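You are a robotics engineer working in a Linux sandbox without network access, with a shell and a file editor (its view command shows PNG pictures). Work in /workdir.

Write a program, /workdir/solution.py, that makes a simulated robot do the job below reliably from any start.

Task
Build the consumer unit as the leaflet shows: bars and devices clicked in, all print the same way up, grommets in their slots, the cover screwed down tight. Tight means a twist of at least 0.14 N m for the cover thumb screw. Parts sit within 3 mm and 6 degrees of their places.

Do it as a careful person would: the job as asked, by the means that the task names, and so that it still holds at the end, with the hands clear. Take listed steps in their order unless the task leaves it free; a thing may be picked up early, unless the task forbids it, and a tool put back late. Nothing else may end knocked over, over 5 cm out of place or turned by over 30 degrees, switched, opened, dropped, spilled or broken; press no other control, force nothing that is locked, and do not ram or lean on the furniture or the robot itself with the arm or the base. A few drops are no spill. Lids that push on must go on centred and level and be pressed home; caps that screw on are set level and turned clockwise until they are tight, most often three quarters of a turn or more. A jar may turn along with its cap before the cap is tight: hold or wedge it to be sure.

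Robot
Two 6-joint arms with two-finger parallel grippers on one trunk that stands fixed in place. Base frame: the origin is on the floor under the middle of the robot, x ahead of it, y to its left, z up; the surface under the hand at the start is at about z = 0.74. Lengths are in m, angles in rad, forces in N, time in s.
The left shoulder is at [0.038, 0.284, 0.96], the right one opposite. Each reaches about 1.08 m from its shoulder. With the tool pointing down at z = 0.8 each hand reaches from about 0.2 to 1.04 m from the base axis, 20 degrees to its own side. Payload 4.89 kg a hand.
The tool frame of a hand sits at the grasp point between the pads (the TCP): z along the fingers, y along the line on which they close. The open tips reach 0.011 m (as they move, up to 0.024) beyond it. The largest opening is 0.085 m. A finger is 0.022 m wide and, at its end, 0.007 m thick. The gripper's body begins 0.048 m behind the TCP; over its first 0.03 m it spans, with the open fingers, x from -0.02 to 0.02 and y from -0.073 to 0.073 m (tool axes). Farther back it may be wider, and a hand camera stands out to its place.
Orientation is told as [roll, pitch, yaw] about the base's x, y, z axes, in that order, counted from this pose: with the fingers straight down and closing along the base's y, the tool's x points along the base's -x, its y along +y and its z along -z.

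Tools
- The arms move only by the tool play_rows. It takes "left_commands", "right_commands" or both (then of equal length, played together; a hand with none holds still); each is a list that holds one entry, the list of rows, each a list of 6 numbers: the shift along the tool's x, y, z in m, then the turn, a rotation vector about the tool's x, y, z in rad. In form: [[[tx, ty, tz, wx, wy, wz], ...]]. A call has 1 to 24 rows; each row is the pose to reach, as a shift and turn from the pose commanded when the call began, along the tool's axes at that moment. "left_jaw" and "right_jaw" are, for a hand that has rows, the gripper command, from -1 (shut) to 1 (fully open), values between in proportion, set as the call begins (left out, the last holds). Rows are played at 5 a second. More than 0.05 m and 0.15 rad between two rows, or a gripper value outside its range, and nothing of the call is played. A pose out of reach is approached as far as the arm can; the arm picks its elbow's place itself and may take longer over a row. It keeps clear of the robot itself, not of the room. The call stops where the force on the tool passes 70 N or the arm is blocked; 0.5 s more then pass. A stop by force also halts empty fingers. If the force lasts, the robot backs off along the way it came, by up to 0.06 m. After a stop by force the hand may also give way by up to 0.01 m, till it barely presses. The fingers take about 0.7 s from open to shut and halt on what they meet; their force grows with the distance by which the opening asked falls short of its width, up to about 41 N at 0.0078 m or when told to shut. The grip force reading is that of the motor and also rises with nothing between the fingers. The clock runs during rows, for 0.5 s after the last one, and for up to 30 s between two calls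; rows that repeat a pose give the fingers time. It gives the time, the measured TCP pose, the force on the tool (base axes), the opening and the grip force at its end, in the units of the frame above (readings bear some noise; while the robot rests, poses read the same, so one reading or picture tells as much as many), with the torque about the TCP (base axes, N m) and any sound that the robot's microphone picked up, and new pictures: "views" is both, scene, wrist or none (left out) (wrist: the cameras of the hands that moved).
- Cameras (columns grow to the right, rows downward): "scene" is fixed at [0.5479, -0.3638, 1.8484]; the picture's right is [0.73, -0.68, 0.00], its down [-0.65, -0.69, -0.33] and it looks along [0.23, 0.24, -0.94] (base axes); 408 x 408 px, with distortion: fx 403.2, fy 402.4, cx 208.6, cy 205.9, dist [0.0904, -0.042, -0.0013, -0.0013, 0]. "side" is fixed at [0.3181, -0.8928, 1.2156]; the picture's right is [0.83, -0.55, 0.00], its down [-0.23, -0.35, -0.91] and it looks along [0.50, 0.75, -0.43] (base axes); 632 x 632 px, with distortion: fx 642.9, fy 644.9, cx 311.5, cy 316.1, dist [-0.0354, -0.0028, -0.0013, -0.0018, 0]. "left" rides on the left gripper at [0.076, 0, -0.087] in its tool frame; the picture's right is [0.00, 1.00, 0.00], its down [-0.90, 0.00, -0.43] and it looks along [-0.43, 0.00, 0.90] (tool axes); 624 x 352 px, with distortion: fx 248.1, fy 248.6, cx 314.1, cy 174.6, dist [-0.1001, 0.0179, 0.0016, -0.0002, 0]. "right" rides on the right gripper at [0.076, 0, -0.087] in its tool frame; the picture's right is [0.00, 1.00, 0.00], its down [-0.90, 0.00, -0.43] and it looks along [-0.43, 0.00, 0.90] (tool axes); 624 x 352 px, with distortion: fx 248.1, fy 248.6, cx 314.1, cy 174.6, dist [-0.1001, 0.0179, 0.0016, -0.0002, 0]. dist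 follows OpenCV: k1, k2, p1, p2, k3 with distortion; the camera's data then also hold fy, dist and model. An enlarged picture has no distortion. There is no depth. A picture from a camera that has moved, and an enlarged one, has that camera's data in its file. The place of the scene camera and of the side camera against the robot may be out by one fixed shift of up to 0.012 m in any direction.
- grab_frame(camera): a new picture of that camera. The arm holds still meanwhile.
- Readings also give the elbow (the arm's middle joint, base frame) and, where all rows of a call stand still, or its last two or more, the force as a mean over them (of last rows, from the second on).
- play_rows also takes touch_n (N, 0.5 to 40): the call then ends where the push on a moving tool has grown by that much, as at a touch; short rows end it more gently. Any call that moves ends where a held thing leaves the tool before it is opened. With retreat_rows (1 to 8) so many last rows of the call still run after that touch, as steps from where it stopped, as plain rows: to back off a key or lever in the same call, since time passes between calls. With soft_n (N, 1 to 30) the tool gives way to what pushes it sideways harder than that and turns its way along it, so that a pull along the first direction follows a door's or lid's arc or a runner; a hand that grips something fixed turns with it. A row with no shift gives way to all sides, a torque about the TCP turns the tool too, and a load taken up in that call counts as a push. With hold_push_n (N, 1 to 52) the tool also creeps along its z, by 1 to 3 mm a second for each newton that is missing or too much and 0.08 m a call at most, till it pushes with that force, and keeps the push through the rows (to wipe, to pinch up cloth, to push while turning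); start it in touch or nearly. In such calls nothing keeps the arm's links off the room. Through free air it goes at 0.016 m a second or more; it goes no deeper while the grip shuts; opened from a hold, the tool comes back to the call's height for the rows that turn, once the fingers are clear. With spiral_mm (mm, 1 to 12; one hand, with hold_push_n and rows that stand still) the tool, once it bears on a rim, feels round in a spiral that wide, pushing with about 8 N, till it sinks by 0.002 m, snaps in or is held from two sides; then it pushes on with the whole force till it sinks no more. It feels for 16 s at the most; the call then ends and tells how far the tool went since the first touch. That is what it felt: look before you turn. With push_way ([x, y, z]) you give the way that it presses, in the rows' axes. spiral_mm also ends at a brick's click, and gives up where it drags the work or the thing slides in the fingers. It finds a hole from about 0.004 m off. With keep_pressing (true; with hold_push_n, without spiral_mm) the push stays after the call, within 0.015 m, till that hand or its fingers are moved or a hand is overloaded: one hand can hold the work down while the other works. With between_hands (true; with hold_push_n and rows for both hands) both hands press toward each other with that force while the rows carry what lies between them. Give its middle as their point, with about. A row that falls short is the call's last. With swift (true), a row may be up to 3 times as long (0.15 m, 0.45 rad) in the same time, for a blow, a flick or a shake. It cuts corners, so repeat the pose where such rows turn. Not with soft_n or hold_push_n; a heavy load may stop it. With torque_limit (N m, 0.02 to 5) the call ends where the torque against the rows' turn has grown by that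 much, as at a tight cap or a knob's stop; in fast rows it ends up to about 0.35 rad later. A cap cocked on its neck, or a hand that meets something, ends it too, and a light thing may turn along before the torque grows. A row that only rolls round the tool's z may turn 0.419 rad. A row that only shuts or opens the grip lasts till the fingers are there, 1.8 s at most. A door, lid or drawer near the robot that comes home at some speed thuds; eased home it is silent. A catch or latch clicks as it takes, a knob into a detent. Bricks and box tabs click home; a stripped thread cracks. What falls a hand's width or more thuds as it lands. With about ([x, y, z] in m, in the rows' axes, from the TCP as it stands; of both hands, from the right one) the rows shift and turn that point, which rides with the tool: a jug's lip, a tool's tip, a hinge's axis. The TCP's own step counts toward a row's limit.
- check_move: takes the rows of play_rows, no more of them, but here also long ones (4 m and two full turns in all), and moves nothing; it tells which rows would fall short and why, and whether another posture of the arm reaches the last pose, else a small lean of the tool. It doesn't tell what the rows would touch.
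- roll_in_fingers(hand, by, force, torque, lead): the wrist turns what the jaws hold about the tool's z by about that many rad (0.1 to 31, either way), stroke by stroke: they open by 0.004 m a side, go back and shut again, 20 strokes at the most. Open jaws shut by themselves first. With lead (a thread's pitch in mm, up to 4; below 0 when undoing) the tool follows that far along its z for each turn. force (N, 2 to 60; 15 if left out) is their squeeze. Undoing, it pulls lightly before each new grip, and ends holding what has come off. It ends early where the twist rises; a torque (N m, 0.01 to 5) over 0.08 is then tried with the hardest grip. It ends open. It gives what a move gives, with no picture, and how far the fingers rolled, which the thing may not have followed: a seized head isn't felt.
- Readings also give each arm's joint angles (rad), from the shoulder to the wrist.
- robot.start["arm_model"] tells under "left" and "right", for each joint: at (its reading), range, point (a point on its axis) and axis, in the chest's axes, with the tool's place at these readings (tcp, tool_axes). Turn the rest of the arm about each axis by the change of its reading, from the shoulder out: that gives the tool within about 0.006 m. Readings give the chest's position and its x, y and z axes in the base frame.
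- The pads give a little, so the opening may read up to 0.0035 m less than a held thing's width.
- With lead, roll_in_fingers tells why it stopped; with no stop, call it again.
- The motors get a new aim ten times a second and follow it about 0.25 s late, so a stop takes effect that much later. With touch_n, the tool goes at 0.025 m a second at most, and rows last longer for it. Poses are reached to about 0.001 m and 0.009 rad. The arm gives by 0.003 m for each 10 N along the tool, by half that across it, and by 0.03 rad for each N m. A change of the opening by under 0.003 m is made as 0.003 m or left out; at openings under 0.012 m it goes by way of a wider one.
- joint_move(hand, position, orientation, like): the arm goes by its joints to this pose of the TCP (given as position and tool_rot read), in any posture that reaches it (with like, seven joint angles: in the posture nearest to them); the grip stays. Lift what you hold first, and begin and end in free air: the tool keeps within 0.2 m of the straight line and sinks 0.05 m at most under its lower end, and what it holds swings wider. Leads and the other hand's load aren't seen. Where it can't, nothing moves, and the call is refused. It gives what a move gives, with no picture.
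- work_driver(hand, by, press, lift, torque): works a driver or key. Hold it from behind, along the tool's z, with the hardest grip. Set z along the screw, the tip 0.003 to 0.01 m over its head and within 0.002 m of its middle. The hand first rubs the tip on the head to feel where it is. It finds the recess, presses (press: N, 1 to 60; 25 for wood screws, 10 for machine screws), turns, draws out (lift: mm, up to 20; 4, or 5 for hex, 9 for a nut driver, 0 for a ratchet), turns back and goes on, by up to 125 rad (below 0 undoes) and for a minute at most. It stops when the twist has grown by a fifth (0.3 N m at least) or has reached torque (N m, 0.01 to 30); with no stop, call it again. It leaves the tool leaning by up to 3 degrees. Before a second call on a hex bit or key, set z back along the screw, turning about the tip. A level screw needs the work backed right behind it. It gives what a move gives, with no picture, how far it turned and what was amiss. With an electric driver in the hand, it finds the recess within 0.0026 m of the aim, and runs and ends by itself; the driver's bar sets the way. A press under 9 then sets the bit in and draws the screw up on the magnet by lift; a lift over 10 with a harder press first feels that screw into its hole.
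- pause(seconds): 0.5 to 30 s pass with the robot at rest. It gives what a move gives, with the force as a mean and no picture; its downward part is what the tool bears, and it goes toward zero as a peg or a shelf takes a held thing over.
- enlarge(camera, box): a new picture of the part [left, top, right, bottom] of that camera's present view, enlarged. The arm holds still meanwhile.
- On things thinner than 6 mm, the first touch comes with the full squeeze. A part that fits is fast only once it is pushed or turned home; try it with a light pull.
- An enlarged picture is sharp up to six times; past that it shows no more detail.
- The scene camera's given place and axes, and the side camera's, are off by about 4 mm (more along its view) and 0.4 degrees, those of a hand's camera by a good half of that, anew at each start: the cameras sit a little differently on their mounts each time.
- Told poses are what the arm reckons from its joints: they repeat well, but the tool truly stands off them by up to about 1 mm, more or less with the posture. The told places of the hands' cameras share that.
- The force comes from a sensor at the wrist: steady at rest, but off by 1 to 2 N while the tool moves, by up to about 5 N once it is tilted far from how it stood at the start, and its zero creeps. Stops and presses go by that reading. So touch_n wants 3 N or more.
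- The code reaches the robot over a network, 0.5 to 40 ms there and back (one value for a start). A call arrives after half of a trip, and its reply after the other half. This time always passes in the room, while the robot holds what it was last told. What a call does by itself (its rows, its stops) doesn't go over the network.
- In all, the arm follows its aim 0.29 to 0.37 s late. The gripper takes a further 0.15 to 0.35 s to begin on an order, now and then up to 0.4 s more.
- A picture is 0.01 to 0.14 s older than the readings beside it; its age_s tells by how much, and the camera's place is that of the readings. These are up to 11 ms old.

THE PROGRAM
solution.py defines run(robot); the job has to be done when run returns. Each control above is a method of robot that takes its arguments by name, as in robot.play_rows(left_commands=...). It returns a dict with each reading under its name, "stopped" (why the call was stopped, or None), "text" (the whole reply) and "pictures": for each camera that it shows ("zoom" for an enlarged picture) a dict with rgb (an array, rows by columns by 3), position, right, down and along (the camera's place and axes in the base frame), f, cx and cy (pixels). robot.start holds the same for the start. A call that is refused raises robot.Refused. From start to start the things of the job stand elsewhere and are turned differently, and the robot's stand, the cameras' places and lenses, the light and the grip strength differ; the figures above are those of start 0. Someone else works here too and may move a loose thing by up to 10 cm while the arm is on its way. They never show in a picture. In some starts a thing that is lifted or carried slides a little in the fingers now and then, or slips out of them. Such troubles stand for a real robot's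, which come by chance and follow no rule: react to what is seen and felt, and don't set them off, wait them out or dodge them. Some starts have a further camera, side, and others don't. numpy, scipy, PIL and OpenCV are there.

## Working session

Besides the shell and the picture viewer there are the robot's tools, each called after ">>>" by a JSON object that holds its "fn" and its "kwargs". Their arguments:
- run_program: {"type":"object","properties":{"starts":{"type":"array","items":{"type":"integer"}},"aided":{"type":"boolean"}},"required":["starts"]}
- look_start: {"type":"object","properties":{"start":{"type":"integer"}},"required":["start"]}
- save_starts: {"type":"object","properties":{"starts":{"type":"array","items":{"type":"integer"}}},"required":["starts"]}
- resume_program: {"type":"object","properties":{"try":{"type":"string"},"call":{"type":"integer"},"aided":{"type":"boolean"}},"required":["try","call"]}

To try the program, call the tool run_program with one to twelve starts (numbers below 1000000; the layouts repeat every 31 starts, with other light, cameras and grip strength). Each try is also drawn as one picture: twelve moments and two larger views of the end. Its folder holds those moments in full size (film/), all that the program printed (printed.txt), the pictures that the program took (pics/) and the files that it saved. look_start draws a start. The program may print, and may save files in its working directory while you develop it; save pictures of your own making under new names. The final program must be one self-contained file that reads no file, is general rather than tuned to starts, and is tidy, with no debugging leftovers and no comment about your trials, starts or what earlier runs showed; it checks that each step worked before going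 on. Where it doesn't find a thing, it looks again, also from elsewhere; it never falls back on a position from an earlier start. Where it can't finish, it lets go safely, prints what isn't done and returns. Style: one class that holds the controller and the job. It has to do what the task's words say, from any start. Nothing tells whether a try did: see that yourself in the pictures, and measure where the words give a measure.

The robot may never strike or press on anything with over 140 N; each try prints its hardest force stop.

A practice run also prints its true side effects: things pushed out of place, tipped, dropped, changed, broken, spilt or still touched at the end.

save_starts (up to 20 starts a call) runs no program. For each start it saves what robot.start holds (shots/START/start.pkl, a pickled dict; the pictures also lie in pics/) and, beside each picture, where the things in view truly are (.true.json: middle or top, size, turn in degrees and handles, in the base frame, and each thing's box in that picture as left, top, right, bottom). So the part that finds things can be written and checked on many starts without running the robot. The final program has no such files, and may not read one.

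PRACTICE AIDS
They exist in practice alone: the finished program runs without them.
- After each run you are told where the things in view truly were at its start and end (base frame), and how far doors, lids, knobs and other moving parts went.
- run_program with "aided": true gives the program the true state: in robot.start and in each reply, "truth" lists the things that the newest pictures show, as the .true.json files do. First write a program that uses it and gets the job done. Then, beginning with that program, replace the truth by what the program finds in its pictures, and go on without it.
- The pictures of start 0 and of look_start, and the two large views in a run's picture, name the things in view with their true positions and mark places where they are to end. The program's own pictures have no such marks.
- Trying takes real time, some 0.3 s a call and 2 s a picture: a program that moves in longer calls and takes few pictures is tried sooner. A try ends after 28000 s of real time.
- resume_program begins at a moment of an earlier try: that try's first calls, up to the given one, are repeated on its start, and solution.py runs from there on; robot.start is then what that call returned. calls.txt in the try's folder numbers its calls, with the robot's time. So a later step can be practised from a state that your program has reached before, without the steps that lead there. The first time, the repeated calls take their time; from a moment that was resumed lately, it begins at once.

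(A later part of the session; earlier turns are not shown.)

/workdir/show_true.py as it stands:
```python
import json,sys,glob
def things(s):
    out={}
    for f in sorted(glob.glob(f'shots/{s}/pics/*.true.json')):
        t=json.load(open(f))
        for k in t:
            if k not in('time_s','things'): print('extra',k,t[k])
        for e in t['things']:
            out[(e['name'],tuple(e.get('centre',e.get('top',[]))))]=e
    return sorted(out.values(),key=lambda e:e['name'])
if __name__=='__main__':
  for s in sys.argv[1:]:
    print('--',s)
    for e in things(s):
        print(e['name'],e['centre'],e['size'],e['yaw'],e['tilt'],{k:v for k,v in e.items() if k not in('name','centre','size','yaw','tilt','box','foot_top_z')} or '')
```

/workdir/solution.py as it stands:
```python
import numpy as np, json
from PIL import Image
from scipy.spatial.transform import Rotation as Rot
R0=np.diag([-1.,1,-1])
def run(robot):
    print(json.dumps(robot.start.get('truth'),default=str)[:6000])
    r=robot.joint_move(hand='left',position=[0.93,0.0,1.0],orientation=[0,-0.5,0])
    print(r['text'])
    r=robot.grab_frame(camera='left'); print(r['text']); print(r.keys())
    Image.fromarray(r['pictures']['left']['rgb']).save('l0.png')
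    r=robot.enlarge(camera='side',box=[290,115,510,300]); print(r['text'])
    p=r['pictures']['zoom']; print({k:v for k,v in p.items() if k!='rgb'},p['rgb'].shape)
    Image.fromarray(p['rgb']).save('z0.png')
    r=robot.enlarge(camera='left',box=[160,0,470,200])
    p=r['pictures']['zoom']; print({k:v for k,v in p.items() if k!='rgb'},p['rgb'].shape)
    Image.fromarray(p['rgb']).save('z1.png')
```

View /workdir/tmp/a.png

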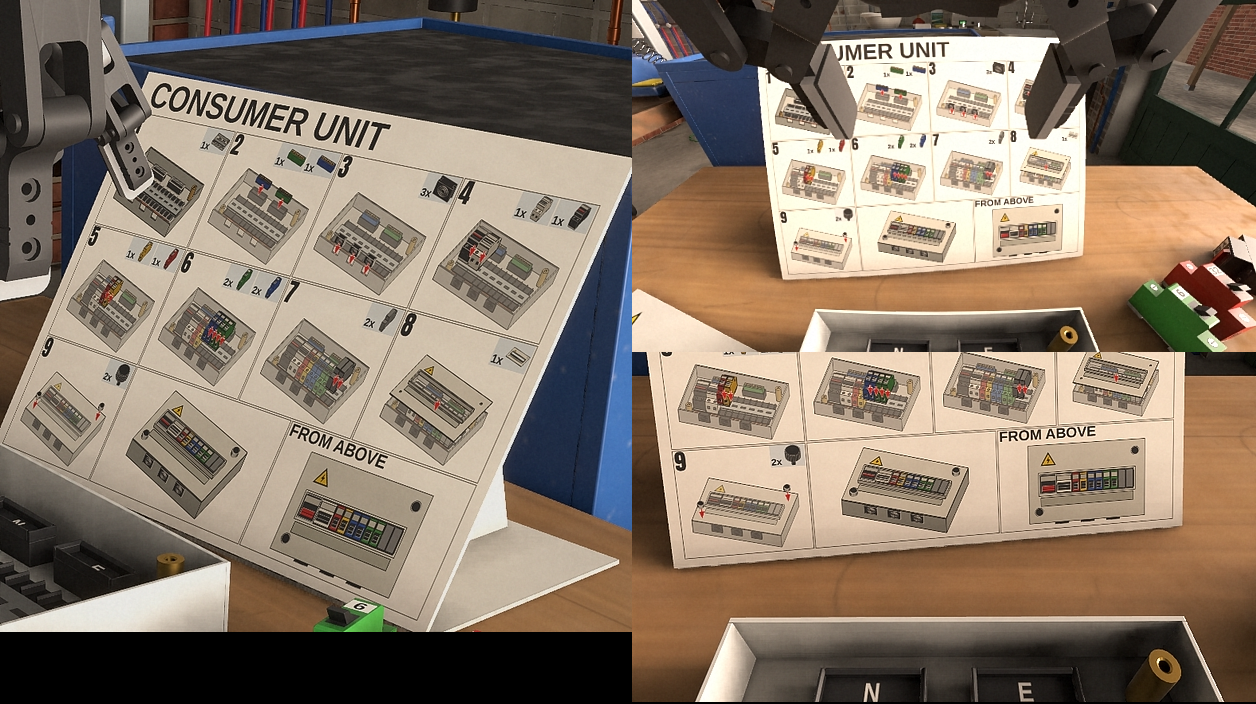

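```bash
cd /workdir; mkdir -p dev; cat > dev/lib0.py <<'E'
import numpy as np, json, pickle, cv2
from PIL import Image
from scipy.spatial.transform import Rotation as Rot
R0=np.diag([-1.,1,-1])
def Rof(rpy): return Rot.from_euler('xyz',rpy).as_matrix()@R0
def rpyof(R): return Rot.from_matrix(R@R0.T).as_euler('xyz')
class B:
    def __init__(s,robot):
        s.r=robot; s.last=robot.start
        s.p={h:np.array(robot.start[h+'_position']) for h in('left','right')}
        s.R={h:Rof(robot.start[h+'_tool_rot']) for h in('left','right')}
        s.n=0
    def go(s,h,p,R=None,jaw=None,step=0.045,ang=0.14,hold=1,**kw):
        p=np.array(p,float); R=s.R[h] if R is None else R
        while True:
            d=s.R[h].T@(p-s.p[h]); w=Rot.from_matrix(s.R[h].T@R).as_rotvec()
            n=max(1,int(np.ceil(max(np.linalg.norm(d)/step,np.linalg.norm(w)/ang))))
            m=min(n,24-hold)
            rows=[list(np.r_[d,w]*(i+1)/n) for i in range(m)]
            rows+= [rows[-1]]*hold
            a={h+'_commands':[rows]}
            if jaw is not None: a[h+'_jaw']=jaw
            r=s.r.play_rows(**a,**kw); s.last=r
            s.p[h]=s.p[h]+s.R[h]@d*m/n; s.R[h]=s.R[h]@Rot.from_rotvec(w*m/n).as_matrix()
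            if r['stopped']:
                print('stopped',r['stopped']); s.p[h]=np.array(r[h+'_position']); s.R[h]=Rof(r[h+'_tool_rot']); return r
            if m==n:
                e=np.linalg.norm(s.p[h]-r[h+'_position'])
                if e>0.003: print('off',e,r['text'])
                return r
    def jm(s,h,p,rpy):
        r=s.r.joint_move(hand=h,position=list(map(float,p)),orientation=list(map(float,rpy))); s.last=r
        s.p[h]=np.array(p,float); s.R[h]=Rof(rpy); return r
    def pic(s,cam,name=None):
        p=s.r.grab_frame(camera=cam)['pictures'][cam]
        if name: Image.fromarray(p['rgb']).save(name+'.png')
        return p
    def zoom(s,cam,box,name=None):
        p=s.r.enlarge(camera=cam,box=[int(b) for b in box])['pictures']['zoom']
        if name: Image.fromarray(p['rgb']).save(name+'.png')
        return p
def proj(p,X):
    X=np.atleast_2d(X)-p['position']; c=np.stack([X@p['right'],X@p['down'],X@p['along']],1)
    x,y=c[:,0]/c[:,2],c[:,1]/c[:,2]
    if 'dist' in p:
        k1,k2,p1,p2,k3=p['dist']; r2=x*x+y*y; f=1+k1*r2+k2*r2*r2
        x,y=x*f+2*p1*x*y+p2*(r2+2*x*x),y*f+p1*(r2+2*y*y)+2*p2*x*y
    return np.stack([p['f']*x+p['cx'],p.get('fy',p['f'])*y+p['cy']],1)
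E
cat dev/lib0.py > solution.py; cat >> solution.py <<'E'
def run(robot):
    b=B(robot)
    b.jm('left',[0.93,0.0,1.05],[0,-0.65,0])
    p=b.pic('left','l0')
    b.jm('left',[0.95,0.0,1.07],[0,-0.85,0])
    p=b.pic('left','l1')
    b.jm('left',[0.98,0.0,1.04],[0,-0.85,0])
    p=b.pic('left','l2')
    for i,(x,y) in enumerate([(x,y) for y in (190,125,60,0) for x in (380,280,180,80)]):
        b.zoom('left',[x,y,x+150,y+85],'z%02d'%i)
E
```

```text
(no output)
```

>>> {"fn": "run_program", "kwargs": {"starts": [0]}}

```text
start 0: the program ran to its end; ended at 8 s after 22 calls; force stops 0; side effects: none; picture: runs/003_start0/film.png
truly, at the start (base frame, m): consumer unit case middle [0.846, -0.007, 0.767], turned -90.0 degrees; cable entry grommet middle [0.68, 0.428, 0.754], turned -22.0 degrees; cable entry grommet middle [0.671, 0.288, 0.754], turned 132.0 degrees; cable entry grommet middle [0.612, 0.06, 0.754], turned -50.0 degrees; consumer unit cover middle [0.841, 0.303, 0.751], turned -106.0 degrees; main isolator middle [1.0, -0.438, 0.758], turned -128.0 degrees; residual current device middle [0.64, -0.264, 0.758], turned 28.0 degrees; red plug-on breaker middle [0.949, -0.314, 0.777], turned -81.0 degrees; yellow plug-on breaker middle [0.822, -0.392, 0.777], turned -84.0 degrees; blue plug-on breaker middle [0.8, -0.225, 0.777], turned -90.0 degrees; blue plug-on breaker middle [0.763, -0.326, 0.777], turned -97.0 degrees; green plug-on breaker middle [0.927, -0.253, 0.777], turned -71.0 degrees; green plug-on breaker middle [0.791, -0.277, 0.777], turned -88.0 degrees; grey way blank middle [0.672, -0.123, 0.749], turned 4.0 degrees; grey way blank middle [0.763, -0.53, 0.749], turned 18.0 degrees; blue neutral bar middle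 [0.711, -0.421, 0.747], turned -179.0 degrees
truly, at the end (base frame, m): consumer unit case middle [0.846, -0.007, 0.767], turned -90.0 degrees; cable entry grommet middle [0.68, 0.428, 0.754], turned -22.0 degrees; cable entry grommet middle [0.671, 0.288, 0.754], turned 132.0 degrees; cable entry grommet middle [0.612, 0.06, 0.754], turned -50.0 degrees; consumer unit cover middle [0.841, 0.303, 0.751], turned -106.0 degrees; main isolator middle [1.0, -0.438, 0.758], turned -128.0 degrees; residual current device middle [0.64, -0.264, 0.758], turned 28.0 degrees; red plug-on breaker middle [0.949, -0.314, 0.777], turned -81.0 degrees; yellow plug-on breaker middle [0.822, -0.392, 0.777], turned -84.0 degrees; blue plug-on breaker middle [0.8, -0.225, 0.777], turned -90.0 degrees; blue plug-on breaker middle [0.763, -0.326, 0.777], turned -97.0 degrees; green plug-on breaker middle [0.927, -0.253, 0.777], turned -71.0 degrees; green plug-on breaker middle [0.791, -0.277, 0.777], turned -88.0 degrees; grey way blank middle [0.672, -0.123, 0.749], turned 4.0 degrees; grey way blank middle [0.763, -0.53, 0.749], turned 18.0 degrees; blue neutral bar middle [0.711, -0.421, 0.747], turned -179.0 degrees
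```

```bash
cd /workdir; cat > dev/mont.py <<'E'
import sys
from PIL import Image, ImageDraw
def mont(files,cols,out='tmp/a.png',rot=0,scale=1.0,label=True):
    ims=[(Image.open(f) if isinstance(f,str) else Image.fromarray(f)).convert('RGB').rotate(rot) for f in files]
    ims=[i.resize((int(i.width*scale),int(i.height*scale)),Image.LANCZOS) for i in ims]
    w=max(i.width for i in ims);h=max(i.height for i in ims)
    W=Image.new('RGB',(w*cols,h*((len(ims)+cols-1)//cols)))
    for k,i in enumerate(ims):
        if label and isinstance(files[k],str): ImageDraw.Draw(i).text((2,2),files[k].split('/')[-1][:-4],fill=(255,255,0))
        W.paste(i,(w*(k%cols),h*(k//cols)))
    W.save(out)
if __name__=='__main__':
    mont(sys.argv[4:],int(sys.argv[1]),rot=int(sys.argv[2]),scale=float(sys.argv[3]))
E
d=runs/003_start0; python3 dev/mont.py 3 180 1 $d/l2.png $d/z0[0-9].png $d/z1[01].png
```

```text
(no output)
```

View /workdir/tmp/a.png

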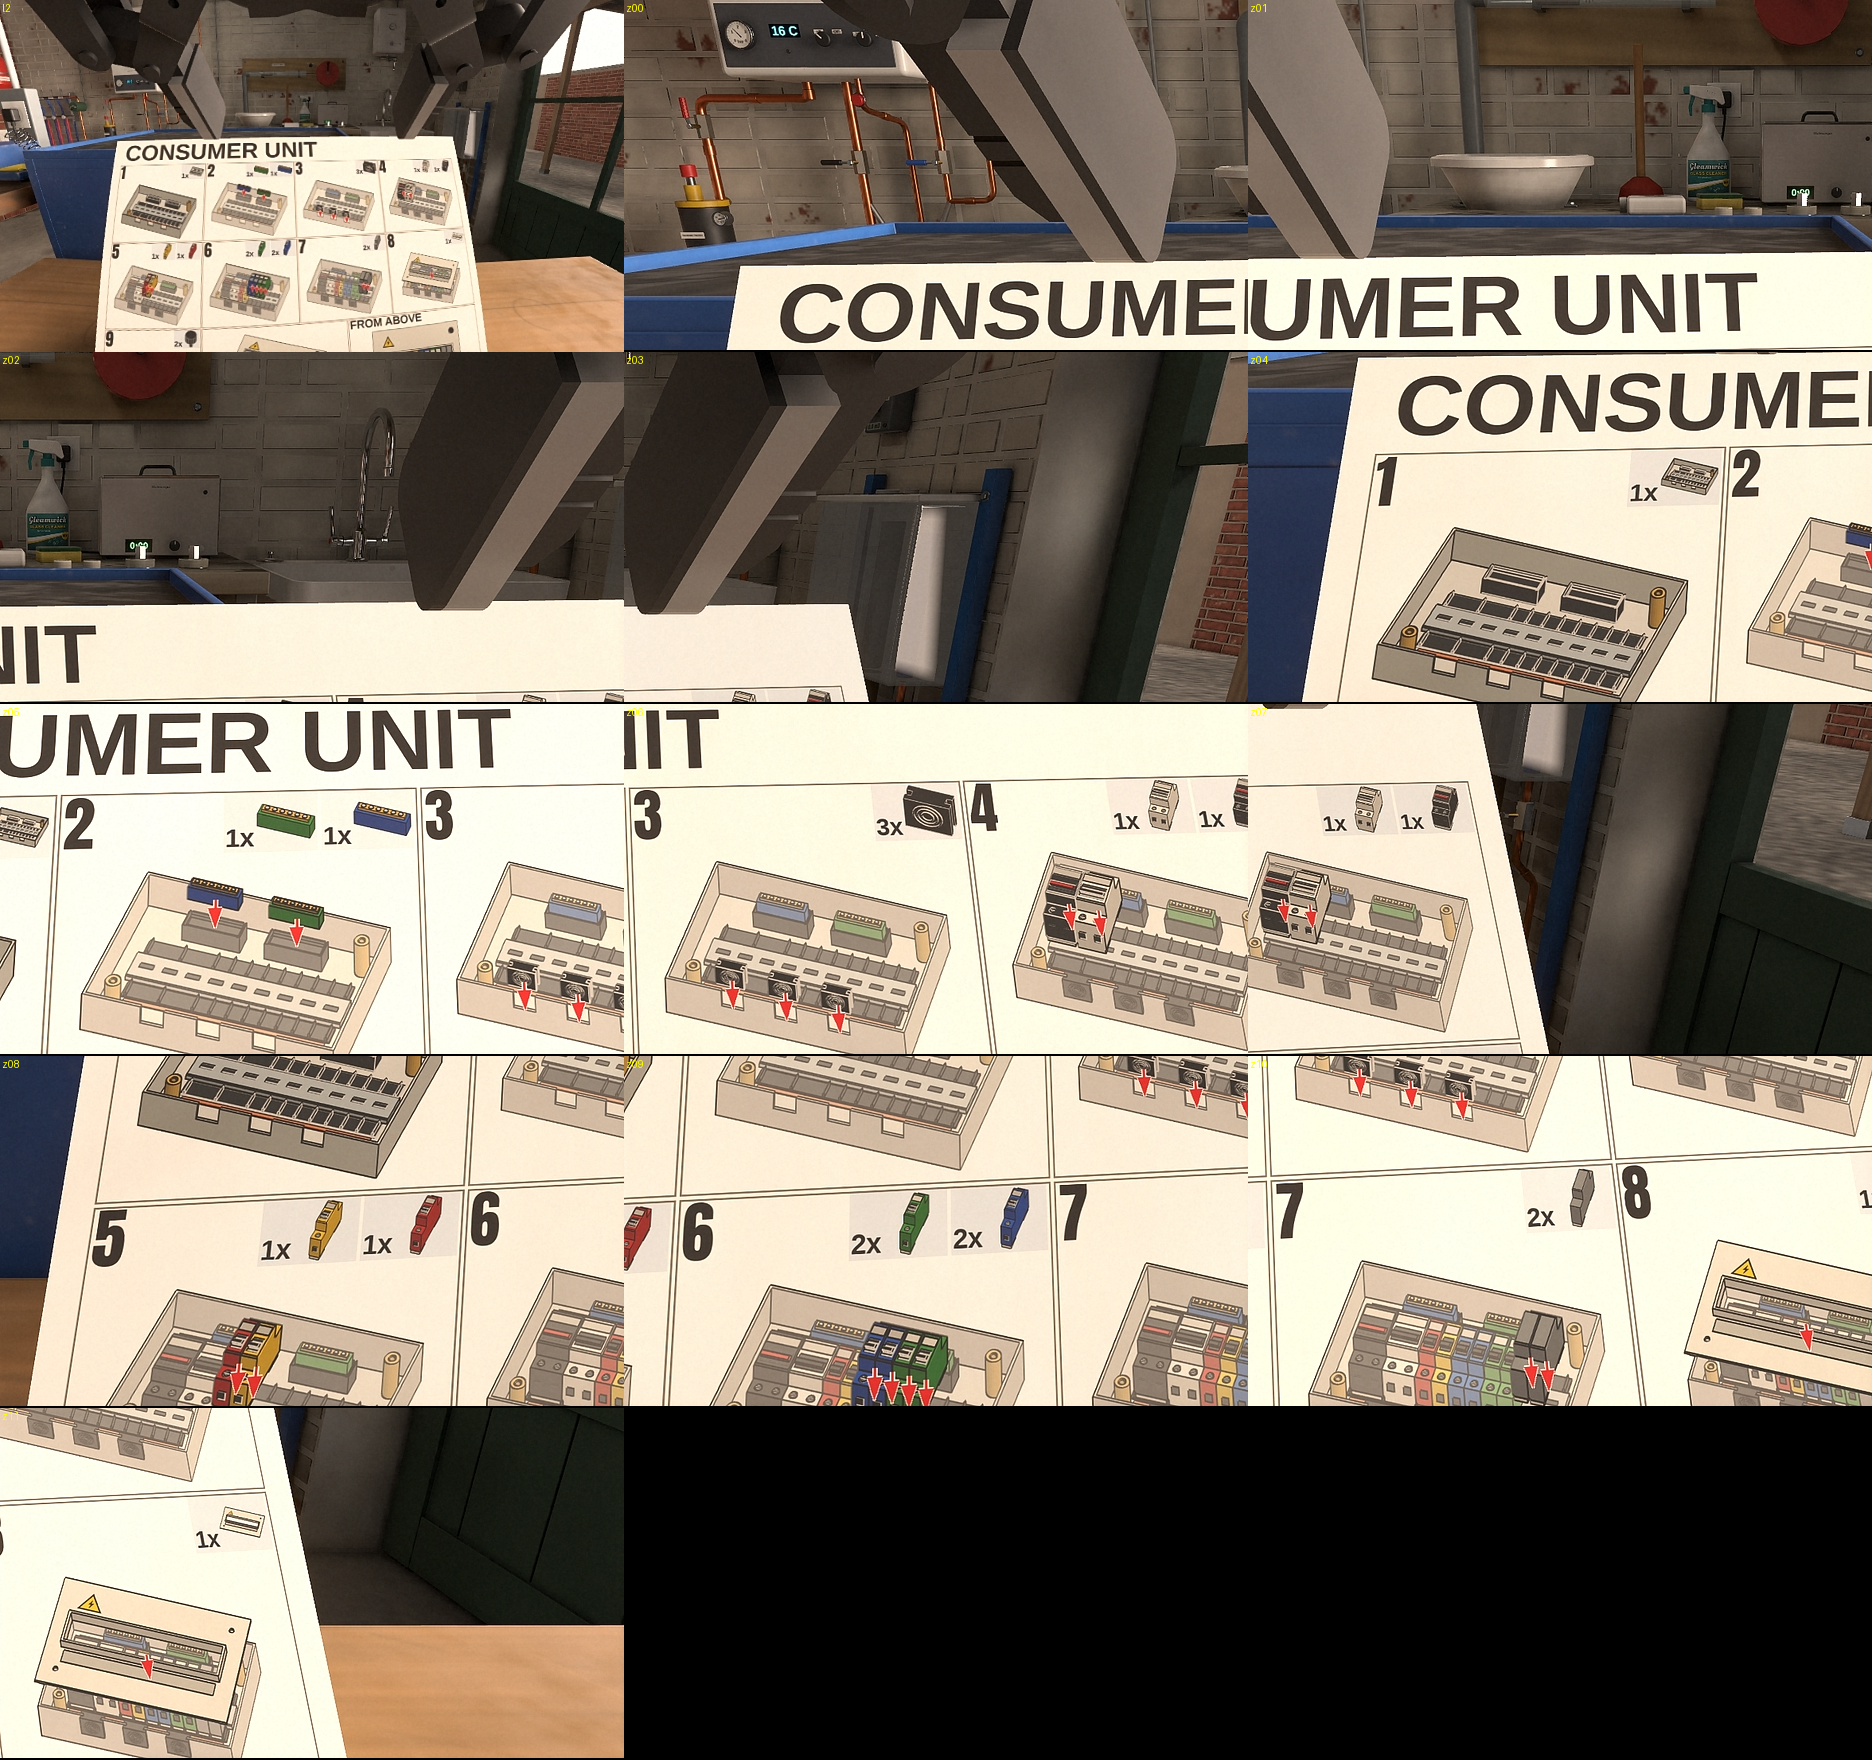

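```bash
cd /workdir; python3 -c "
from show_true import things
import collections,numpy as np
D=collections.defaultdict(list)
for s in range(16):
    for e in things(s): D[e['name']].append((s,e))
for n,l in D.items():
    c=np.array([e['centre'] for s,e in l])
    print(n,len(l),'x',c[:,0].min(),c[:,0].max(),'y',c[:,1].min(),c[:,1].max(),collections.Counter((e['tilt'],e['centre'][2]) for s,e in l))
    print('   ',[(s,int(e['yaw']),e['tilt']) if e['tilt'] not in(0,90) else int(e['yaw']) for s,e in l])
for s,e in D['consumer unit case']: print(s,e['centre'],e['yaw'],[ (f['centre'],f['yaw']) for t,f in D['consumer unit cover'] if t==s])
"
cat dev/lib0.py > solution.py; cat >> solution.py <<'E'
def look(b,h,X,dist,yaw,elev,name,half=0.06):
    # camera looks at X from dist; elev: angle of view ray from vertical
    cp=np.array([0.076,0,-0.087]); 
    R=Rot.from_euler('z',yaw).as_matrix()@Rot.from_euler('y',-(elev-0.25)).as_matrix()@R0
    ray=R@np.array([-np.sin(0.25),0,np.cos(0.25)])
    P=np.array(X)-ray*dist-R@cp
    b.go(h,[b.p[h][0],b.p[h][1],max(b.p[h][2],P[2],0.9)])
    b.go(h,[P[0],P[1],b.p[h][2]],R); b.go(h,P,hold=2)
    p=b.pic(h)
    u=proj(p,X)[0]; w=half/dist*248
    z=b.zoom(h,[max(0,u[0]-w*1.77),max(0,u[1]-w),min(624,u[0]+w*1.77),min(352,u[1]+w)],name)
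def run(robot):
    b=B(robot)
    look(b,'left',[0.846,-0.007,0.76],0.26,0,0.0,'case0',0.10)
    for i,(x,y) in enumerate([(0.80,0.075),(0.80,-0.007),(0.80,-0.09),(0.89,0.075),(0.89,-0.007),(0.89,-0.09)]):
        look(b,'left',[x,y,0.76],0.2,0,0.0,'caseA%d'%i,0.045)
    look(b,'left',[0.846,-0.007,0.76],0.26,0,0.7,'case1',0.10)
    look(b,'left',[0.76,-0.007,0.77],0.2,0,0.8,'case2',0.05)
    look(b,'left',[0.85,-0.007,0.77],0.24,-1.57,0.7,'case3',0.06)
    look(b,'left',[0.841,0.303,0.751],0.26,-0.28,0.0,'cover0',0.10)
    look(b,'left',[0.841,0.303,0.751],0.26,-0.28,0.8,'cover1',0.08)
    look(b,'left',[0.68,0.428,0.754],0.18,1.2,0.8,'grom0',0.025)
    look(b,'left',[0.68,0.428,0.754],0.18,1.2,0.0,'grom1',0.025)
    look(b,'left',[0.68,0.428,0.754],0.18,0,0.7,'grom2',0.025)
    look(b,'left',[0.66,0.09,0.75],0.22,0,0.0,'block0',0.07)
    look(b,'left',[0.66,0.09,0.75],0.22,0,0.8,'block1',0.06)
    b.go('left',[0.6,0.3,1.0],R0)
    for n,X in dict(rcd=[0.64,-0.264,0.758],iso=[1.0,-0.438,0.758],blank=[0.763,-0.53,0.749],bar=[0.711,-0.421,0.747],yel=[0.822,-0.392,0.777]).items():
        hf=0.03 if n=='bar' else 0.05
        look(b,'right',X,0.22,0,0.0,n+'0',hf)
        look(b,'right',X,0.22,0,0.8,n+'1',hf)
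        look(b,'right',X,0.22,1.4,0.8,n+'2',hf)
        look(b,'right',X,0.22,-1.2,0.7,n+'3',hf)
E
```

```text
blue neutral bar 16 x 0.592 0.818 y -0.421 0.082 Counter({(90, 0.747): 16})
    [-179, -166, -72, 88, -89, 41, -43, -68, 28, 155, 144, 20, 65, 6, 114, 173]
blue plug-on breaker 32 x 0.689 0.961 y -0.374 -0.045 Counter({(0, 0.777): 32})
    [-90, -97, -95, -93, -91, -90, -81, -99, -83, -105, -73, -70, -108, -66, -110, -73, -96, -66, -69, -86, -102, -87, -58, -64, -68, -85, -99, -55, -78, -89, -79, -96]
cable entry grommet 48 x 0.61 0.837 y -0.178 0.572 Counter({(0, 0.754): 48})
    [-22, 132, -50, -100, -148, 51, -71, 68, -116, 58, -14, 38, 80, 150, -84, 178, -102, -40, -168, 39, -137, -138, 45, 110, 173, 125, 154, -25, 5, -51, 108, 143, -91, -18, -2, 82, -173, 69, 177, 74, 161, -163, -67, -145, 166, -117, -89, -58]
consumer unit case 16 x 0.846 0.903 y -0.025 0.15 Counter({(0, 0.767): 16})
    [-90, -90, -92, -93, 95, -84, -96, -87, -90, -81, -94, -94, -87, 83, -90, -84]
consumer unit cover 16 x 0.782 0.925 y 0.303 0.484 Counter({(0, 0.751): 16})
    [-106, -84, -75, 10, -88, 95, -91, -96, -90, 89, -89, -91, -92, -93, 159, -1]
green plug-on breaker 32 x 0.659 1.048 y -0.438 -0.126 Counter({(0, 0.777): 32})
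    [-71, -88, -105, -79, -97, -90, -83, -87, -72, -91, -93, -97, -67, -63, -79, -89, -80, -107, -72, -95, -90, -85, -75, -89, -99, -122, -100, -55, -83, -106, -111, -94]
grey way blank 32 x 0.588 1.019 y -0.555 0.155 Counter({(90, 0.749): 30, (0, 0.773): 2})
    [4, 18, 73, -77, 30, -32, -115, -167, 9, -115, 84, -156, 90, 95, 31, 85, 89, 2, -90, 153, -166, 160, 163, 60, 174, -70, -153, 110, -60, -17, -101, -45]
main isolator 16 x 0.677 1.076 y -0.521 -0.232 Counter({(90, 0.758): 16})
    [-128, 94, 13, -7, -137, -96, 24, -120, -88, -72, 31, -70, 27, -13, -34, 100]
red plug-on breaker 16 x 0.778 1.008 y -0.364 -0.091 Counter({(0, 0.777): 16})
    [-81, -106, -81, -110, -83, -75, -59, -85, -99, -95, -101, -75, -104, -78, -83, -80]
residual current device 16 x 0.611 1.012 y -0.492 0.044 Counter({(90, 0.758): 15, (0, 0.777): 1})
    [28, 2, -160, 152, 172, 3, -78, 24, -141, -12, -72, 157, 170, 5, -152, -68]
yellow plug-on breaker 16 x 0.652 0.873 y -0.451 -0.208 Counter({(0, 0.777): 16})
    [-84, -109, -102, -74, -100, -122, -87, -111, -77, -109, -79, -88, -98, -92, -98, -83]
0 [0.846, -0.007, 0.767] -90.0 [([0.841, 0.303, 0.751], -106.0)]
1 [0.85, 0.03, 0.767] -90.0 [([0.914, 0.376, 0.751], -84.0)]
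2 [0.889, 0.117, 0.767] -92.0 [([0.919, 0.465, 0.751], -75.0)]
3 [0.853, 0.14, 0.767] -93.0 [([0.879, 0.456, 0.751], 10.0)]
4 [0.856, -0.014, 0.767] 95.0 [([0.782, 0.348, 0.751], -88.0)]
5 [0.855, 0.092, 0.767] -84.0 [([0.87, 0.484, 0.751], 95.0)]
6 [0.903, 0.141, 0.767] -96.0 [([0.905, 0.444, 0.751], -91.0)]
7 [0.861, -0.006, 0.767] -87.0 [([0.865, 0.325, 0.751], -96.0)]
8 [0.85, 0.08, 0.767] -90.0 [([0.839, 0.476, 0.751], -90.0)]
9 [0.847, -0.025, 0.767] -81.0 [([0.898, 0.341, 0.751], 89.0)]
10 [0.861, -0.013, 0.767] -94.0 [([0.845, 0.332, 0.751], -89.0)]
11 [0.852, 0.053, 0.767] -94.0 [([0.835, 0.391, 0.751], -91.0)]
12 [0.846, 0.016, 0.767] -87.0 [([0.824, 0.315, 0.751], -92.0)]
13 [0.855, 0.029, 0.767] 83.0 [([0.856, 0.358, 0.751], -93.0)]
14 [0.85, 0.08, 0.767] -90.0 [([0.925, 0.399, 0.751], 159.0)]
15 [0.863, 0.15, 0.767] -84.0 [([0.861, 0.404, 0.751], -1.0)]
```

>>> {"fn": "run_program", "kwargs": {"starts": [0], "aided": true}}

```text
start 0: the program crashed; ended at 61 s after 65 calls; force stops 0; side effects: none; picture: runs/004_start0/film.png
truly, at the start (base frame, m): consumer unit case middle [0.846, -0.007, 0.767], turned -90.0 degrees; cable entry grommet middle [0.68, 0.428, 0.754], turned -22.0 degrees; cable entry grommet middle [0.671, 0.288, 0.754], turned 132.0 degrees; cable entry grommet middle [0.612, 0.06, 0.754], turned -50.0 degrees; consumer unit cover middle [0.841, 0.303, 0.751], turned -106.0 degrees; main isolator middle [1.0, -0.438, 0.758], turned -128.0 degrees; residual current device middle [0.64, -0.264, 0.758], turned 28.0 degrees; red plug-on breaker middle [0.949, -0.314, 0.777], turned -81.0 degrees; yellow plug-on breaker middle [0.822, -0.392, 0.777], turned -84.0 degrees; blue plug-on breaker middle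 [0.8, -0.225, 0.777], turned -90.0 degrees; blue plug-on breaker middle [0.763, -0.326, 0.777], turned -97.0 degrees; green plug-on breaker middle [0.927, -0.253, 0.777], turned -71.0 degrees; green plug-on breaker middle [0.791, -0.277, 0.777], turned -88.0 degrees; grey way blank middle [0.672, -0.123, 0.749], turned 4.0 degrees; grey way blank middle [0.763, -0.53, 0.749], turned 18.0 degrees; blue neutral bar middle [0.711, -0.421, 0.747], turned -179.0 degrees
truly, at the end (base frame, m): consumer unit case middle [0.846, -0.007, 0.767], turned -90.0 degrees; cable entry grommet middle [0.68, 0.428, 0.754], turned -22.0 degrees; cable entry grommet middle [0.671, 0.288, 0.754], turned 132.0 degrees; cable entry grommet middle [0.612, 0.06, 0.754], turned -50.0 degrees; consumer unit cover middle [0.841, 0.303, 0.751], turned -106.0 degrees; main isolator middle [1.0, -0.438, 0.758], turned -128.0 degrees; residual current device middle [0.64, -0.264, 0.758], turned 28.0 degrees; red plug-on breaker middle [0.949, -0.314, 0.777], turned -81.0 degrees; yellow plug-on breaker middle [0.822, -0.392, 0.777], turned -84.0 degrees; blue plug-on breaker middle [0.8, -0.225, 0.777], turned -90.0 degrees; blue plug-on breaker middle [0.763, -0.326, 0.777], turned -97.0 degrees; green plug-on breaker middle [0.927, -0.253, 0.777], turned -71.0 degrees; green plug-on breaker middle [0.791, -0.277, 0.777], turned -88.0 degrees; grey way blank middle [0.672, -0.123, 0.749], turned 4.0 degrees; grey way blank middle [0.763, -0.53, 0.749], turned 18.0 degrees; blue neutral bar middle [0.711, -0.421, 0.747], turned -179.0 degrees
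, 1.262]
left_wrist_force: [-0.4, 0.2, 1.6]
left_torque: [-0.1, 0.08, -0.14]
left_width: 0.0853
left_finger_force: 0.1
left_joint angles: [-0.36, 0.339, 0.0, 2.234, 3.042, 1.936, 0.78]
left_elbow: [0.194, 0.463, 1.361]
right_position: [0.5838, -0.4219, 1.0856]
right_tool_rot: [0.0, 0.002, 0.0]
right_wrist_force: [0.4, 0.2, 0.0]
right_torque: [-0.03, 0.07, 0.0]
right_width: 0.0853
right_finger_force: 0.0
right_joint angles: [-0.262, 0.044, 0.0, 1.672, 1.716, 1.571, -0.264]
right_elbow: [0.0798, -0.4179, 1.3851]
left joints allow a turn about the tool's z of: [3.84, -2.269]
chest position: [0.0, 0.0001, 0.96]
chest axes: [[1.0, 0.0, 0.0], [0.0, 1.0, 0.0], [0.0, 0.0, 1.0]]
off 0.17851849149271806 time_s: 60.7
left_position: [0.5917, 0.5671, 0.8188]
left_tool_rot: [-0.11, -0.576, 1.26]
left_wrist_force: [-0.6, 0.8, 1.7]
left_mean force: [-0.21, 0.77, 1.48]
left_torque: [-0.2, 0.05, -0.14]
left_width: 0.0853
left_finger_force: 0.0
left_joint angles: [-0.356, 0.492, 0.0, 2.236, 3.196, 1.937, 0.784]
left_elbow: [0.251, 0.4831, 1.3339]
right_position: [0.5838, -0.4219, 1.0856]
right_tool_rot: [0.0, 0.002, 0.0]
right_wrist_force: [0.3, 0.1, 0.1]
right_mean force: [0.28, 0.15, 0.11]
right_torque: [-0.03, 0.05, 0.0]
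right_width: 0.0853
right_finger_force: 0.0
right_joint angles: [-0.262, 0.044, 0.0, 1.672, 1.716, 1.571, -0.264]
right_elbow: [0.0798, -0.4179, 1.3851]
left joints allow a turn about the tool's z of: [3.84, -2.269]
chest position: [0.0, 0.0001, 0.96]
chest axes: [[1.0, 0.0, 0.0], [0.0, 1.0, 0.0], [0.0, 0.0, 1.0]]
Traceback (most recent call last):
  File "solution.py", line 70, in run
    look(b,'left',[0.68,0.428,0.754],0.18,1.2,0.8,'grom0',0.025)
    ~~~~^^^^^^^^^^^^^^^^^^^^^^^^^^^^^^^^^^^^^^^^^^^^^^^^^^^^^^^^
  File "solution.py", line 59, in look
    z=b.zoom(h,[max(0,u[0]-w*1.77),max(0,u[1]-w),min(624,u[0]+w*1.77),min(352,u[1]+w)],name)
  File "solution.py", line 39, in zoom
    p=s.r.enlarge(camera=cam,box=[int(b) for b in box])['pictures']['zoom']
      ~~~~~~~~~~~^^^^^^^^^^^^^^^^^^^^^^^^^^^^^^^^^^^^^^
Refused: -68 is not a number from 0 to 624
```

```bash
cd /workdir; d=runs/004_start0; grep -n -v -E "^(left_|right_|chest)" $d/printed.txt | cut -c1-400 | head -20;  python3 dev/mont.py 3 180 1 $d/case*.png $d/cover*.png
```

```text
1:off 0.11775816989358553 time_s: 3.4
10:left hand out of reach, approached as far as the arm can: row 6 (row 6: joint 3 at its end (1 is at the shoulder); short by 0.032 m and 0.017 rad)
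19:left joints allow a turn about the tool's z of: [3.316, -2.793]
22:off 0.11038165497501111 time_s: 5.1
41:left joints allow a turn about the tool's z of: [3.316, -2.793]
44:off 0.11038151734480202 time_s: 6.4
63:left joints allow a turn about the tool's z of: [3.316, -2.793]
66:off 0.11049058949957648 time_s: 7.8
83:left joints allow a turn about the tool's z of: [3.142, -2.793]
86:off 0.10591777997946263 time_s: 9.3
105:left joints allow a turn about the tool's z of: [3.142, -2.793]
108:off 0.10844023988318925 time_s: 10.6
125:left joints allow a turn about the tool's z of: [3.142, -2.793]
128:off 0.10863676258799104 time_s: 11.8
145:left joints allow a turn about the tool's z of: [3.316, -2.793]
148:off 0.1055844206906609 time_s: 13.1
167:left joints allow a turn about the tool's z of: [3.316, -2.793]
170:off 0.10885523168611362 time_s: 14.3
187:left joints allow a turn about the tool's z of: [3.316, -2.793]
190:off 0.10893325527751588 time_s: 15.6
```

View /workdir/tmp/a.png

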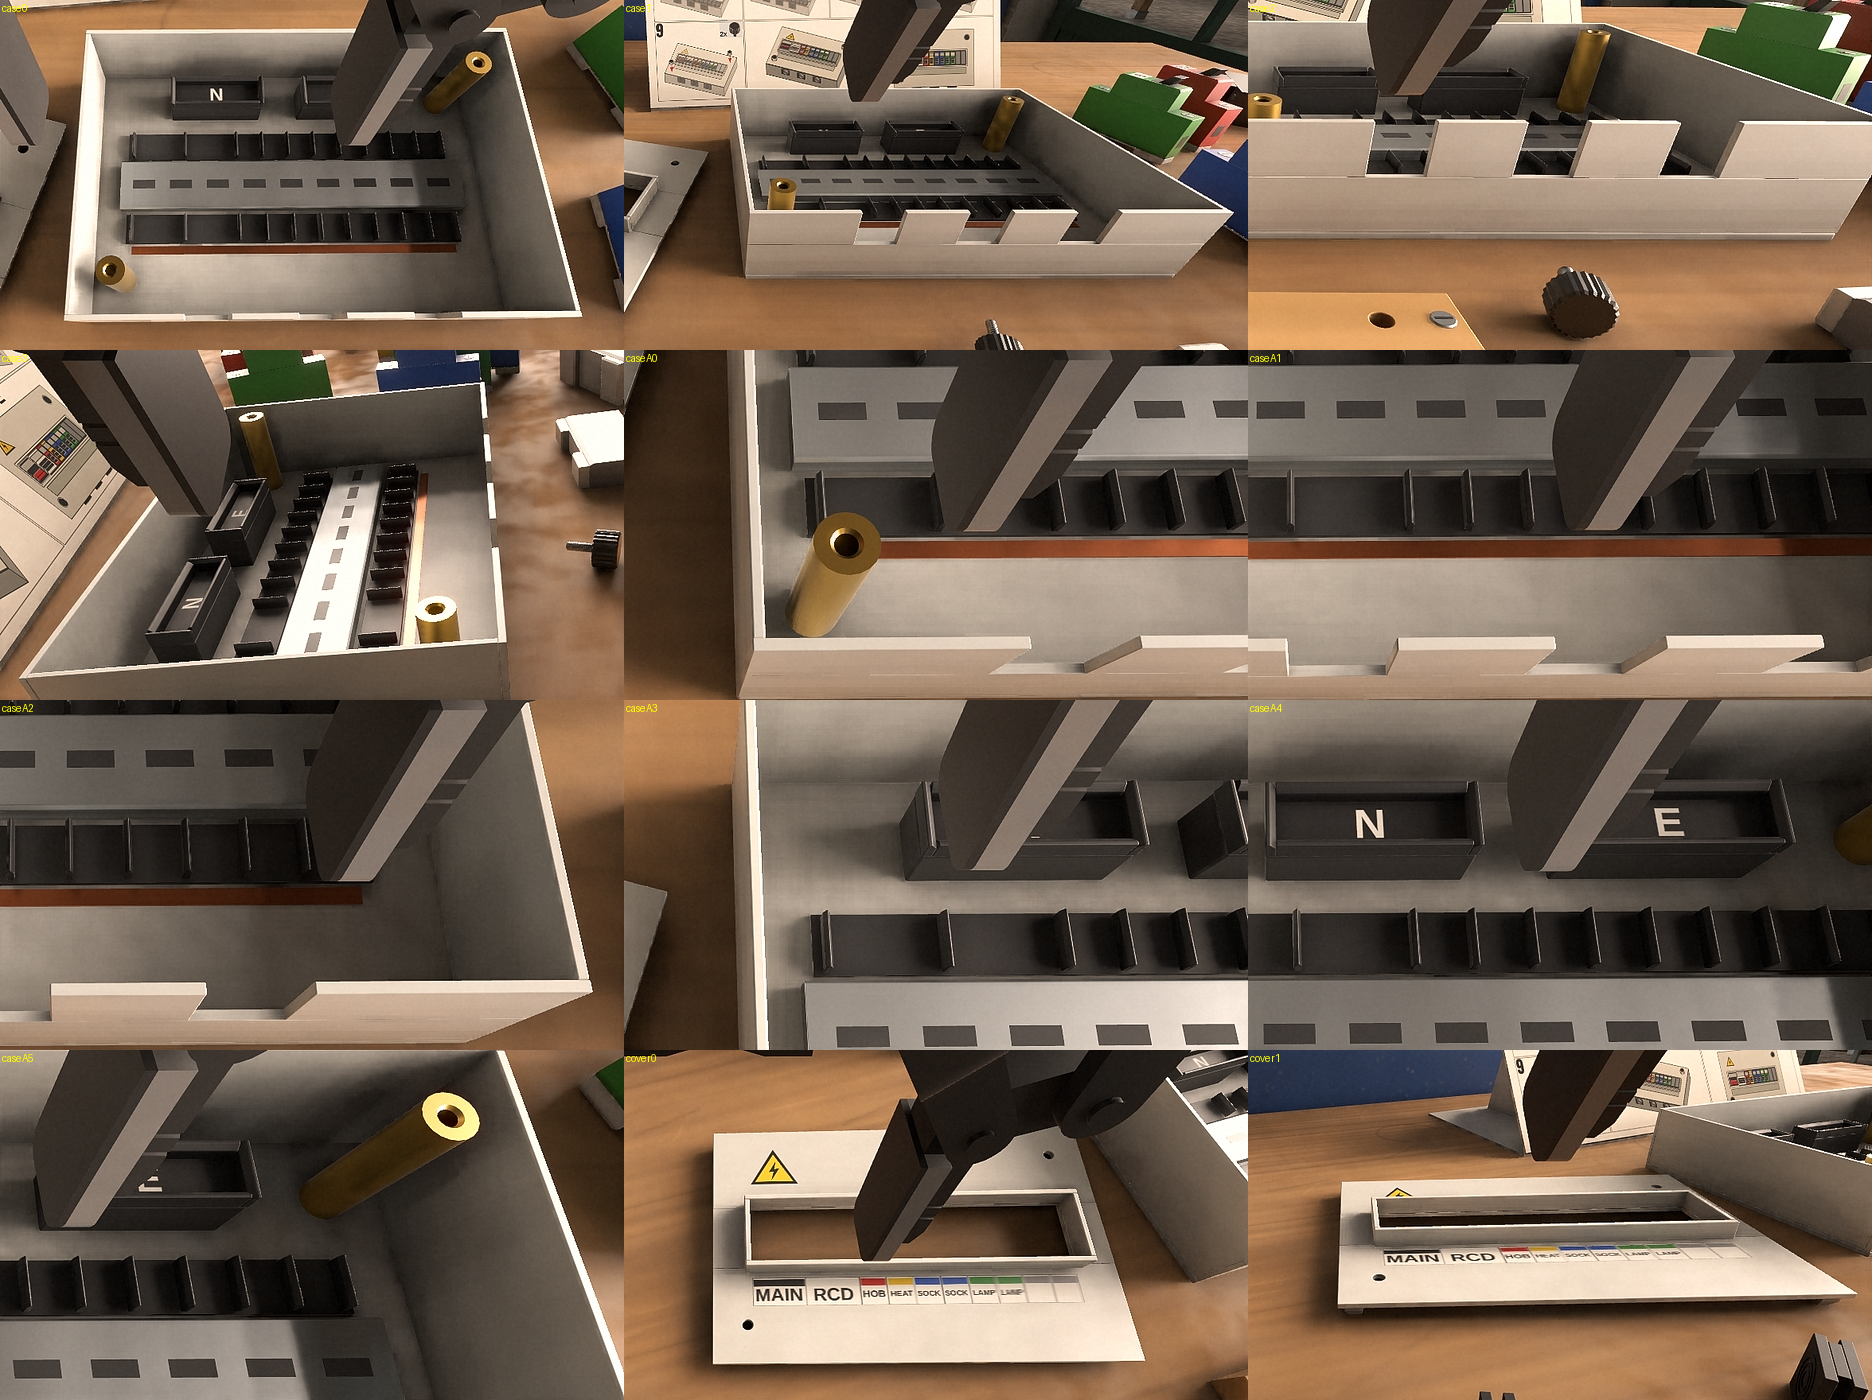

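```bash
cd /workdir; cat > dev/lib1.py <<'E'
CP=np.array([0.076,0,-0.087])
def jgo(b,h,P,R,hold=2,jaw=None):
    q0=ik(h,b.p[h],b.R[h]); q1=ik(h,P,R)
    n=1
    while True:
        ps=[fk(h,q0+(q1-q0)*i/n) for i in range(n+1)]
        if all(np.linalg.norm(a[0]-c[0])<0.048 and Rot.from_matrix(a[1].T@c[1]).magnitude()<0.145 for a,c in zip(ps,ps[1:])): break
        n+=1
    ps=ps[1:]+[ps[-1]]*hold
    for k in range(0,len(ps),20):
        c=ps[k:k+20]
        rows=[list(np.r_[b.R[h].T@(p-b.p[h]),Rot.from_matrix(b.R[h].T@r).as_rotvec()]) for p,r in c]
        a={h+'_commands':[rows]}
        if jaw is not None: a[h+'_jaw']=jaw
        r=b.r.play_rows(**a); b.p[h],b.R[h]=c[-1]
        e=np.linalg.norm(b.p[h]-r[h+'_position'])
        if r['stopped'] or e>0.004:
            print('off',e,r['stopped'],[l for l in r['text'].split('\n') if 'reach' in l]); b.p[h]=np.array(r[h+'_position']); b.R[h]=Rof(r[h+'_tool_rot']); return r
    return r
def look(b,h,X,dist,yaw,elev,name,half=0.06,off=0.25):
    for k in range(12):
        R=rz(yaw)@ry(-(elev-off))@R0
        ray=R@np.array([-np.sin(off),0,np.cos(off)])
        P=np.array(X)-ray*dist-R@CP
        q=ik(h,P,R)
        if q is not None and q[2]>0.25: break
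        elev+=0.08
    else:
        print('no view',name); return
    if P[2]<0.845: print('low',name,P); return
    jgo(b,h,P,R)
    m=np.linalg.norm
    p=dict(position=P+R@CP,right=R[:,1],down=R@np.array([-.903,0,-.43]),along=R@np.array([-.43,0,.903]),f=248.1,cx=314.1,cy=174.6)
    u=proj(p,X)[0]; w=half/dist*248
    z=b.zoom(h,[max(0,u[0]-w*1.77),max(0,u[1]-w),min(624,u[0]+w*1.77),min(352,u[1]+w)],name)
    pickle.dump(z,open(name+'.pkl','wb'))
E
cat dev/lib0.py dev/kin0.py dev/lib1.py > solution.py; cat >> solution.py <<'E'
def run(robot):
    b=B(robot)
    G=[0.68,0.428,0.754]
    for i,(y,e) in enumerate([(1.19,0),(1.19,0.7),(-0.38,0.0),(-0.38,0.7),(-1.95,0.6)]):
        look(b,'left',G,0.21,y,e,'grom%d'%i,0.025)
    for i,(y,e) in enumerate([(0,0),(0,0.7),(-1.3,0.6)]):
        look(b,'left',[0.67,0.09,0.75],0.22,y,e,'block%d'%i,0.06)
        look(b,'left',[0.69,-0.005,0.75],0.21,y,e,'screw%d'%i,0.025)
        look(b,'left',[0.64,0.16,0.75],0.21,y,e,'screwb%d'%i,0.025)
    for i,(y,e) in enumerate([(-0.28,0),(-0.28,0.75),(-1.5,0.7),(1.0,0.7)]):
        look(b,'left',[0.841,0.303,0.751],0.3,y,e,'cover%d'%i,0.11)
    for i,(x,y,yaw,e) in enumerate([(0.85,0.07,0,0),(0.85,-0.06,0,0.3),(0.85,0.07,-1.57,0.5),(0.78,0.05,0,0.7),(0.9,0.04,0,0.6),(0.83,0.06,-0.7,0.6)]):
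        look(b,'left',[x,y,0.76],0.22,yaw,e,'case%d'%i,0.06)
    jgo(b,'left',[0.5,0.4,1.0],R0)
    for n,X in dict(rcd=[0.64,-0.264,0.758],blank=[0.763,-0.53,0.749],bar=[0.711,-0.421,0.747],yel=[0.822,-0.392,0.777],iso=[1.0,-0.438,0.758]).items():
        hf=0.03 if n=='bar' else 0.05
        for i,(y,e) in enumerate([(0,0),(0,0.7),(1.4,0.7),(-1.4,0.7),(2.6,0.5)]):
            look(b,'right',X,0.25,y,e,n+str(i),hf)
E
```

```text
(no output)
```

>>> {"fn": "run_program", "kwargs": {"starts": [0], "aided": true}}

```text
start 0: the program ran to its end; ended at 176 s after 106 calls; force stops 0; side effects: none; picture: runs/005_start0/film.png
truly, at the start (base frame, m): consumer unit case middle [0.846, -0.007, 0.767], turned -90.0 degrees; cable entry grommet middle [0.68, 0.428, 0.754], turned -22.0 degrees; cable entry grommet middle [0.671, 0.288, 0.754], turned 132.0 degrees; cable entry grommet middle [0.612, 0.06, 0.754], turned -50.0 degrees; consumer unit cover middle [0.841, 0.303, 0.751], turned -106.0 degrees; main isolator middle [1.0, -0.438, 0.758], turned -128.0 degrees; residual current device middle [0.64, -0.264, 0.758], turned 28.0 degrees; red plug-on breaker middle [0.949, -0.314, 0.777], turned -81.0 degrees; yellow plug-on breaker middle [0.822, -0.392, 0.777], turned -84.0 degrees; blue plug-on breaker middle [0.8, -0.225, 0.777], turned -90.0 degrees; blue plug-on breaker middle [0.763, -0.326, 0.777], turned -97.0 degrees; green plug-on breaker middle [0.927, -0.253, 0.777], turned -71.0 degrees; green plug-on breaker middle [0.791, -0.277, 0.777], turned -88.0 degrees; grey way blank middle [0.672, -0.123, 0.749], turned 4.0 degrees; grey way blank middle [0.763, -0.53, 0.749], turned 18.0 degrees; blue neutral bar middle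 [0.711, -0.421, 0.747], turned -179.0 degrees
truly, at the end (base frame, m): consumer unit case middle [0.846, -0.007, 0.767], turned -90.0 degrees; cable entry grommet middle [0.68, 0.428, 0.754], turned -22.0 degrees; cable entry grommet middle [0.671, 0.288, 0.754], turned 132.0 degrees; cable entry grommet middle [0.612, 0.06, 0.754], turned -50.0 degrees; consumer unit cover middle [0.841, 0.303, 0.751], turned -106.0 degrees; main isolator middle [1.0, -0.438, 0.758], turned -128.0 degrees; residual current device middle [0.64, -0.264, 0.758], turned 28.0 degrees; red plug-on breaker middle [0.949, -0.314, 0.777], turned -81.0 degrees; yellow plug-on breaker middle [0.822, -0.392, 0.777], turned -84.0 degrees; blue plug-on breaker middle [0.8, -0.225, 0.777], turned -90.0 degrees; blue plug-on breaker middle [0.763, -0.326, 0.777], turned -97.0 degrees; green plug-on breaker middle [0.927, -0.253, 0.777], turned -71.0 degrees; green plug-on breaker middle [0.791, -0.277, 0.777], turned -88.0 degrees; grey way blank middle [0.672, -0.123, 0.749], turned 4.0 degrees; grey way blank middle [0.763, -0.53, 0.749], turned 18.0 degrees; blue neutral bar middle [0.711, -0.421, 0.747], turned -179.0 degrees
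no view iso2
no view iso3
no view iso4
```

```bash
cd /workdir; d=$(ls -d runs/* | tail -1); cat $d/printed.txt | cut -c1-200;  python3 dev/mont.py 3 180 0.9 $d/grom*.png $d/block*.png $d/screw*.png
```

```text
no view iso2
no view iso3
no view iso4
```

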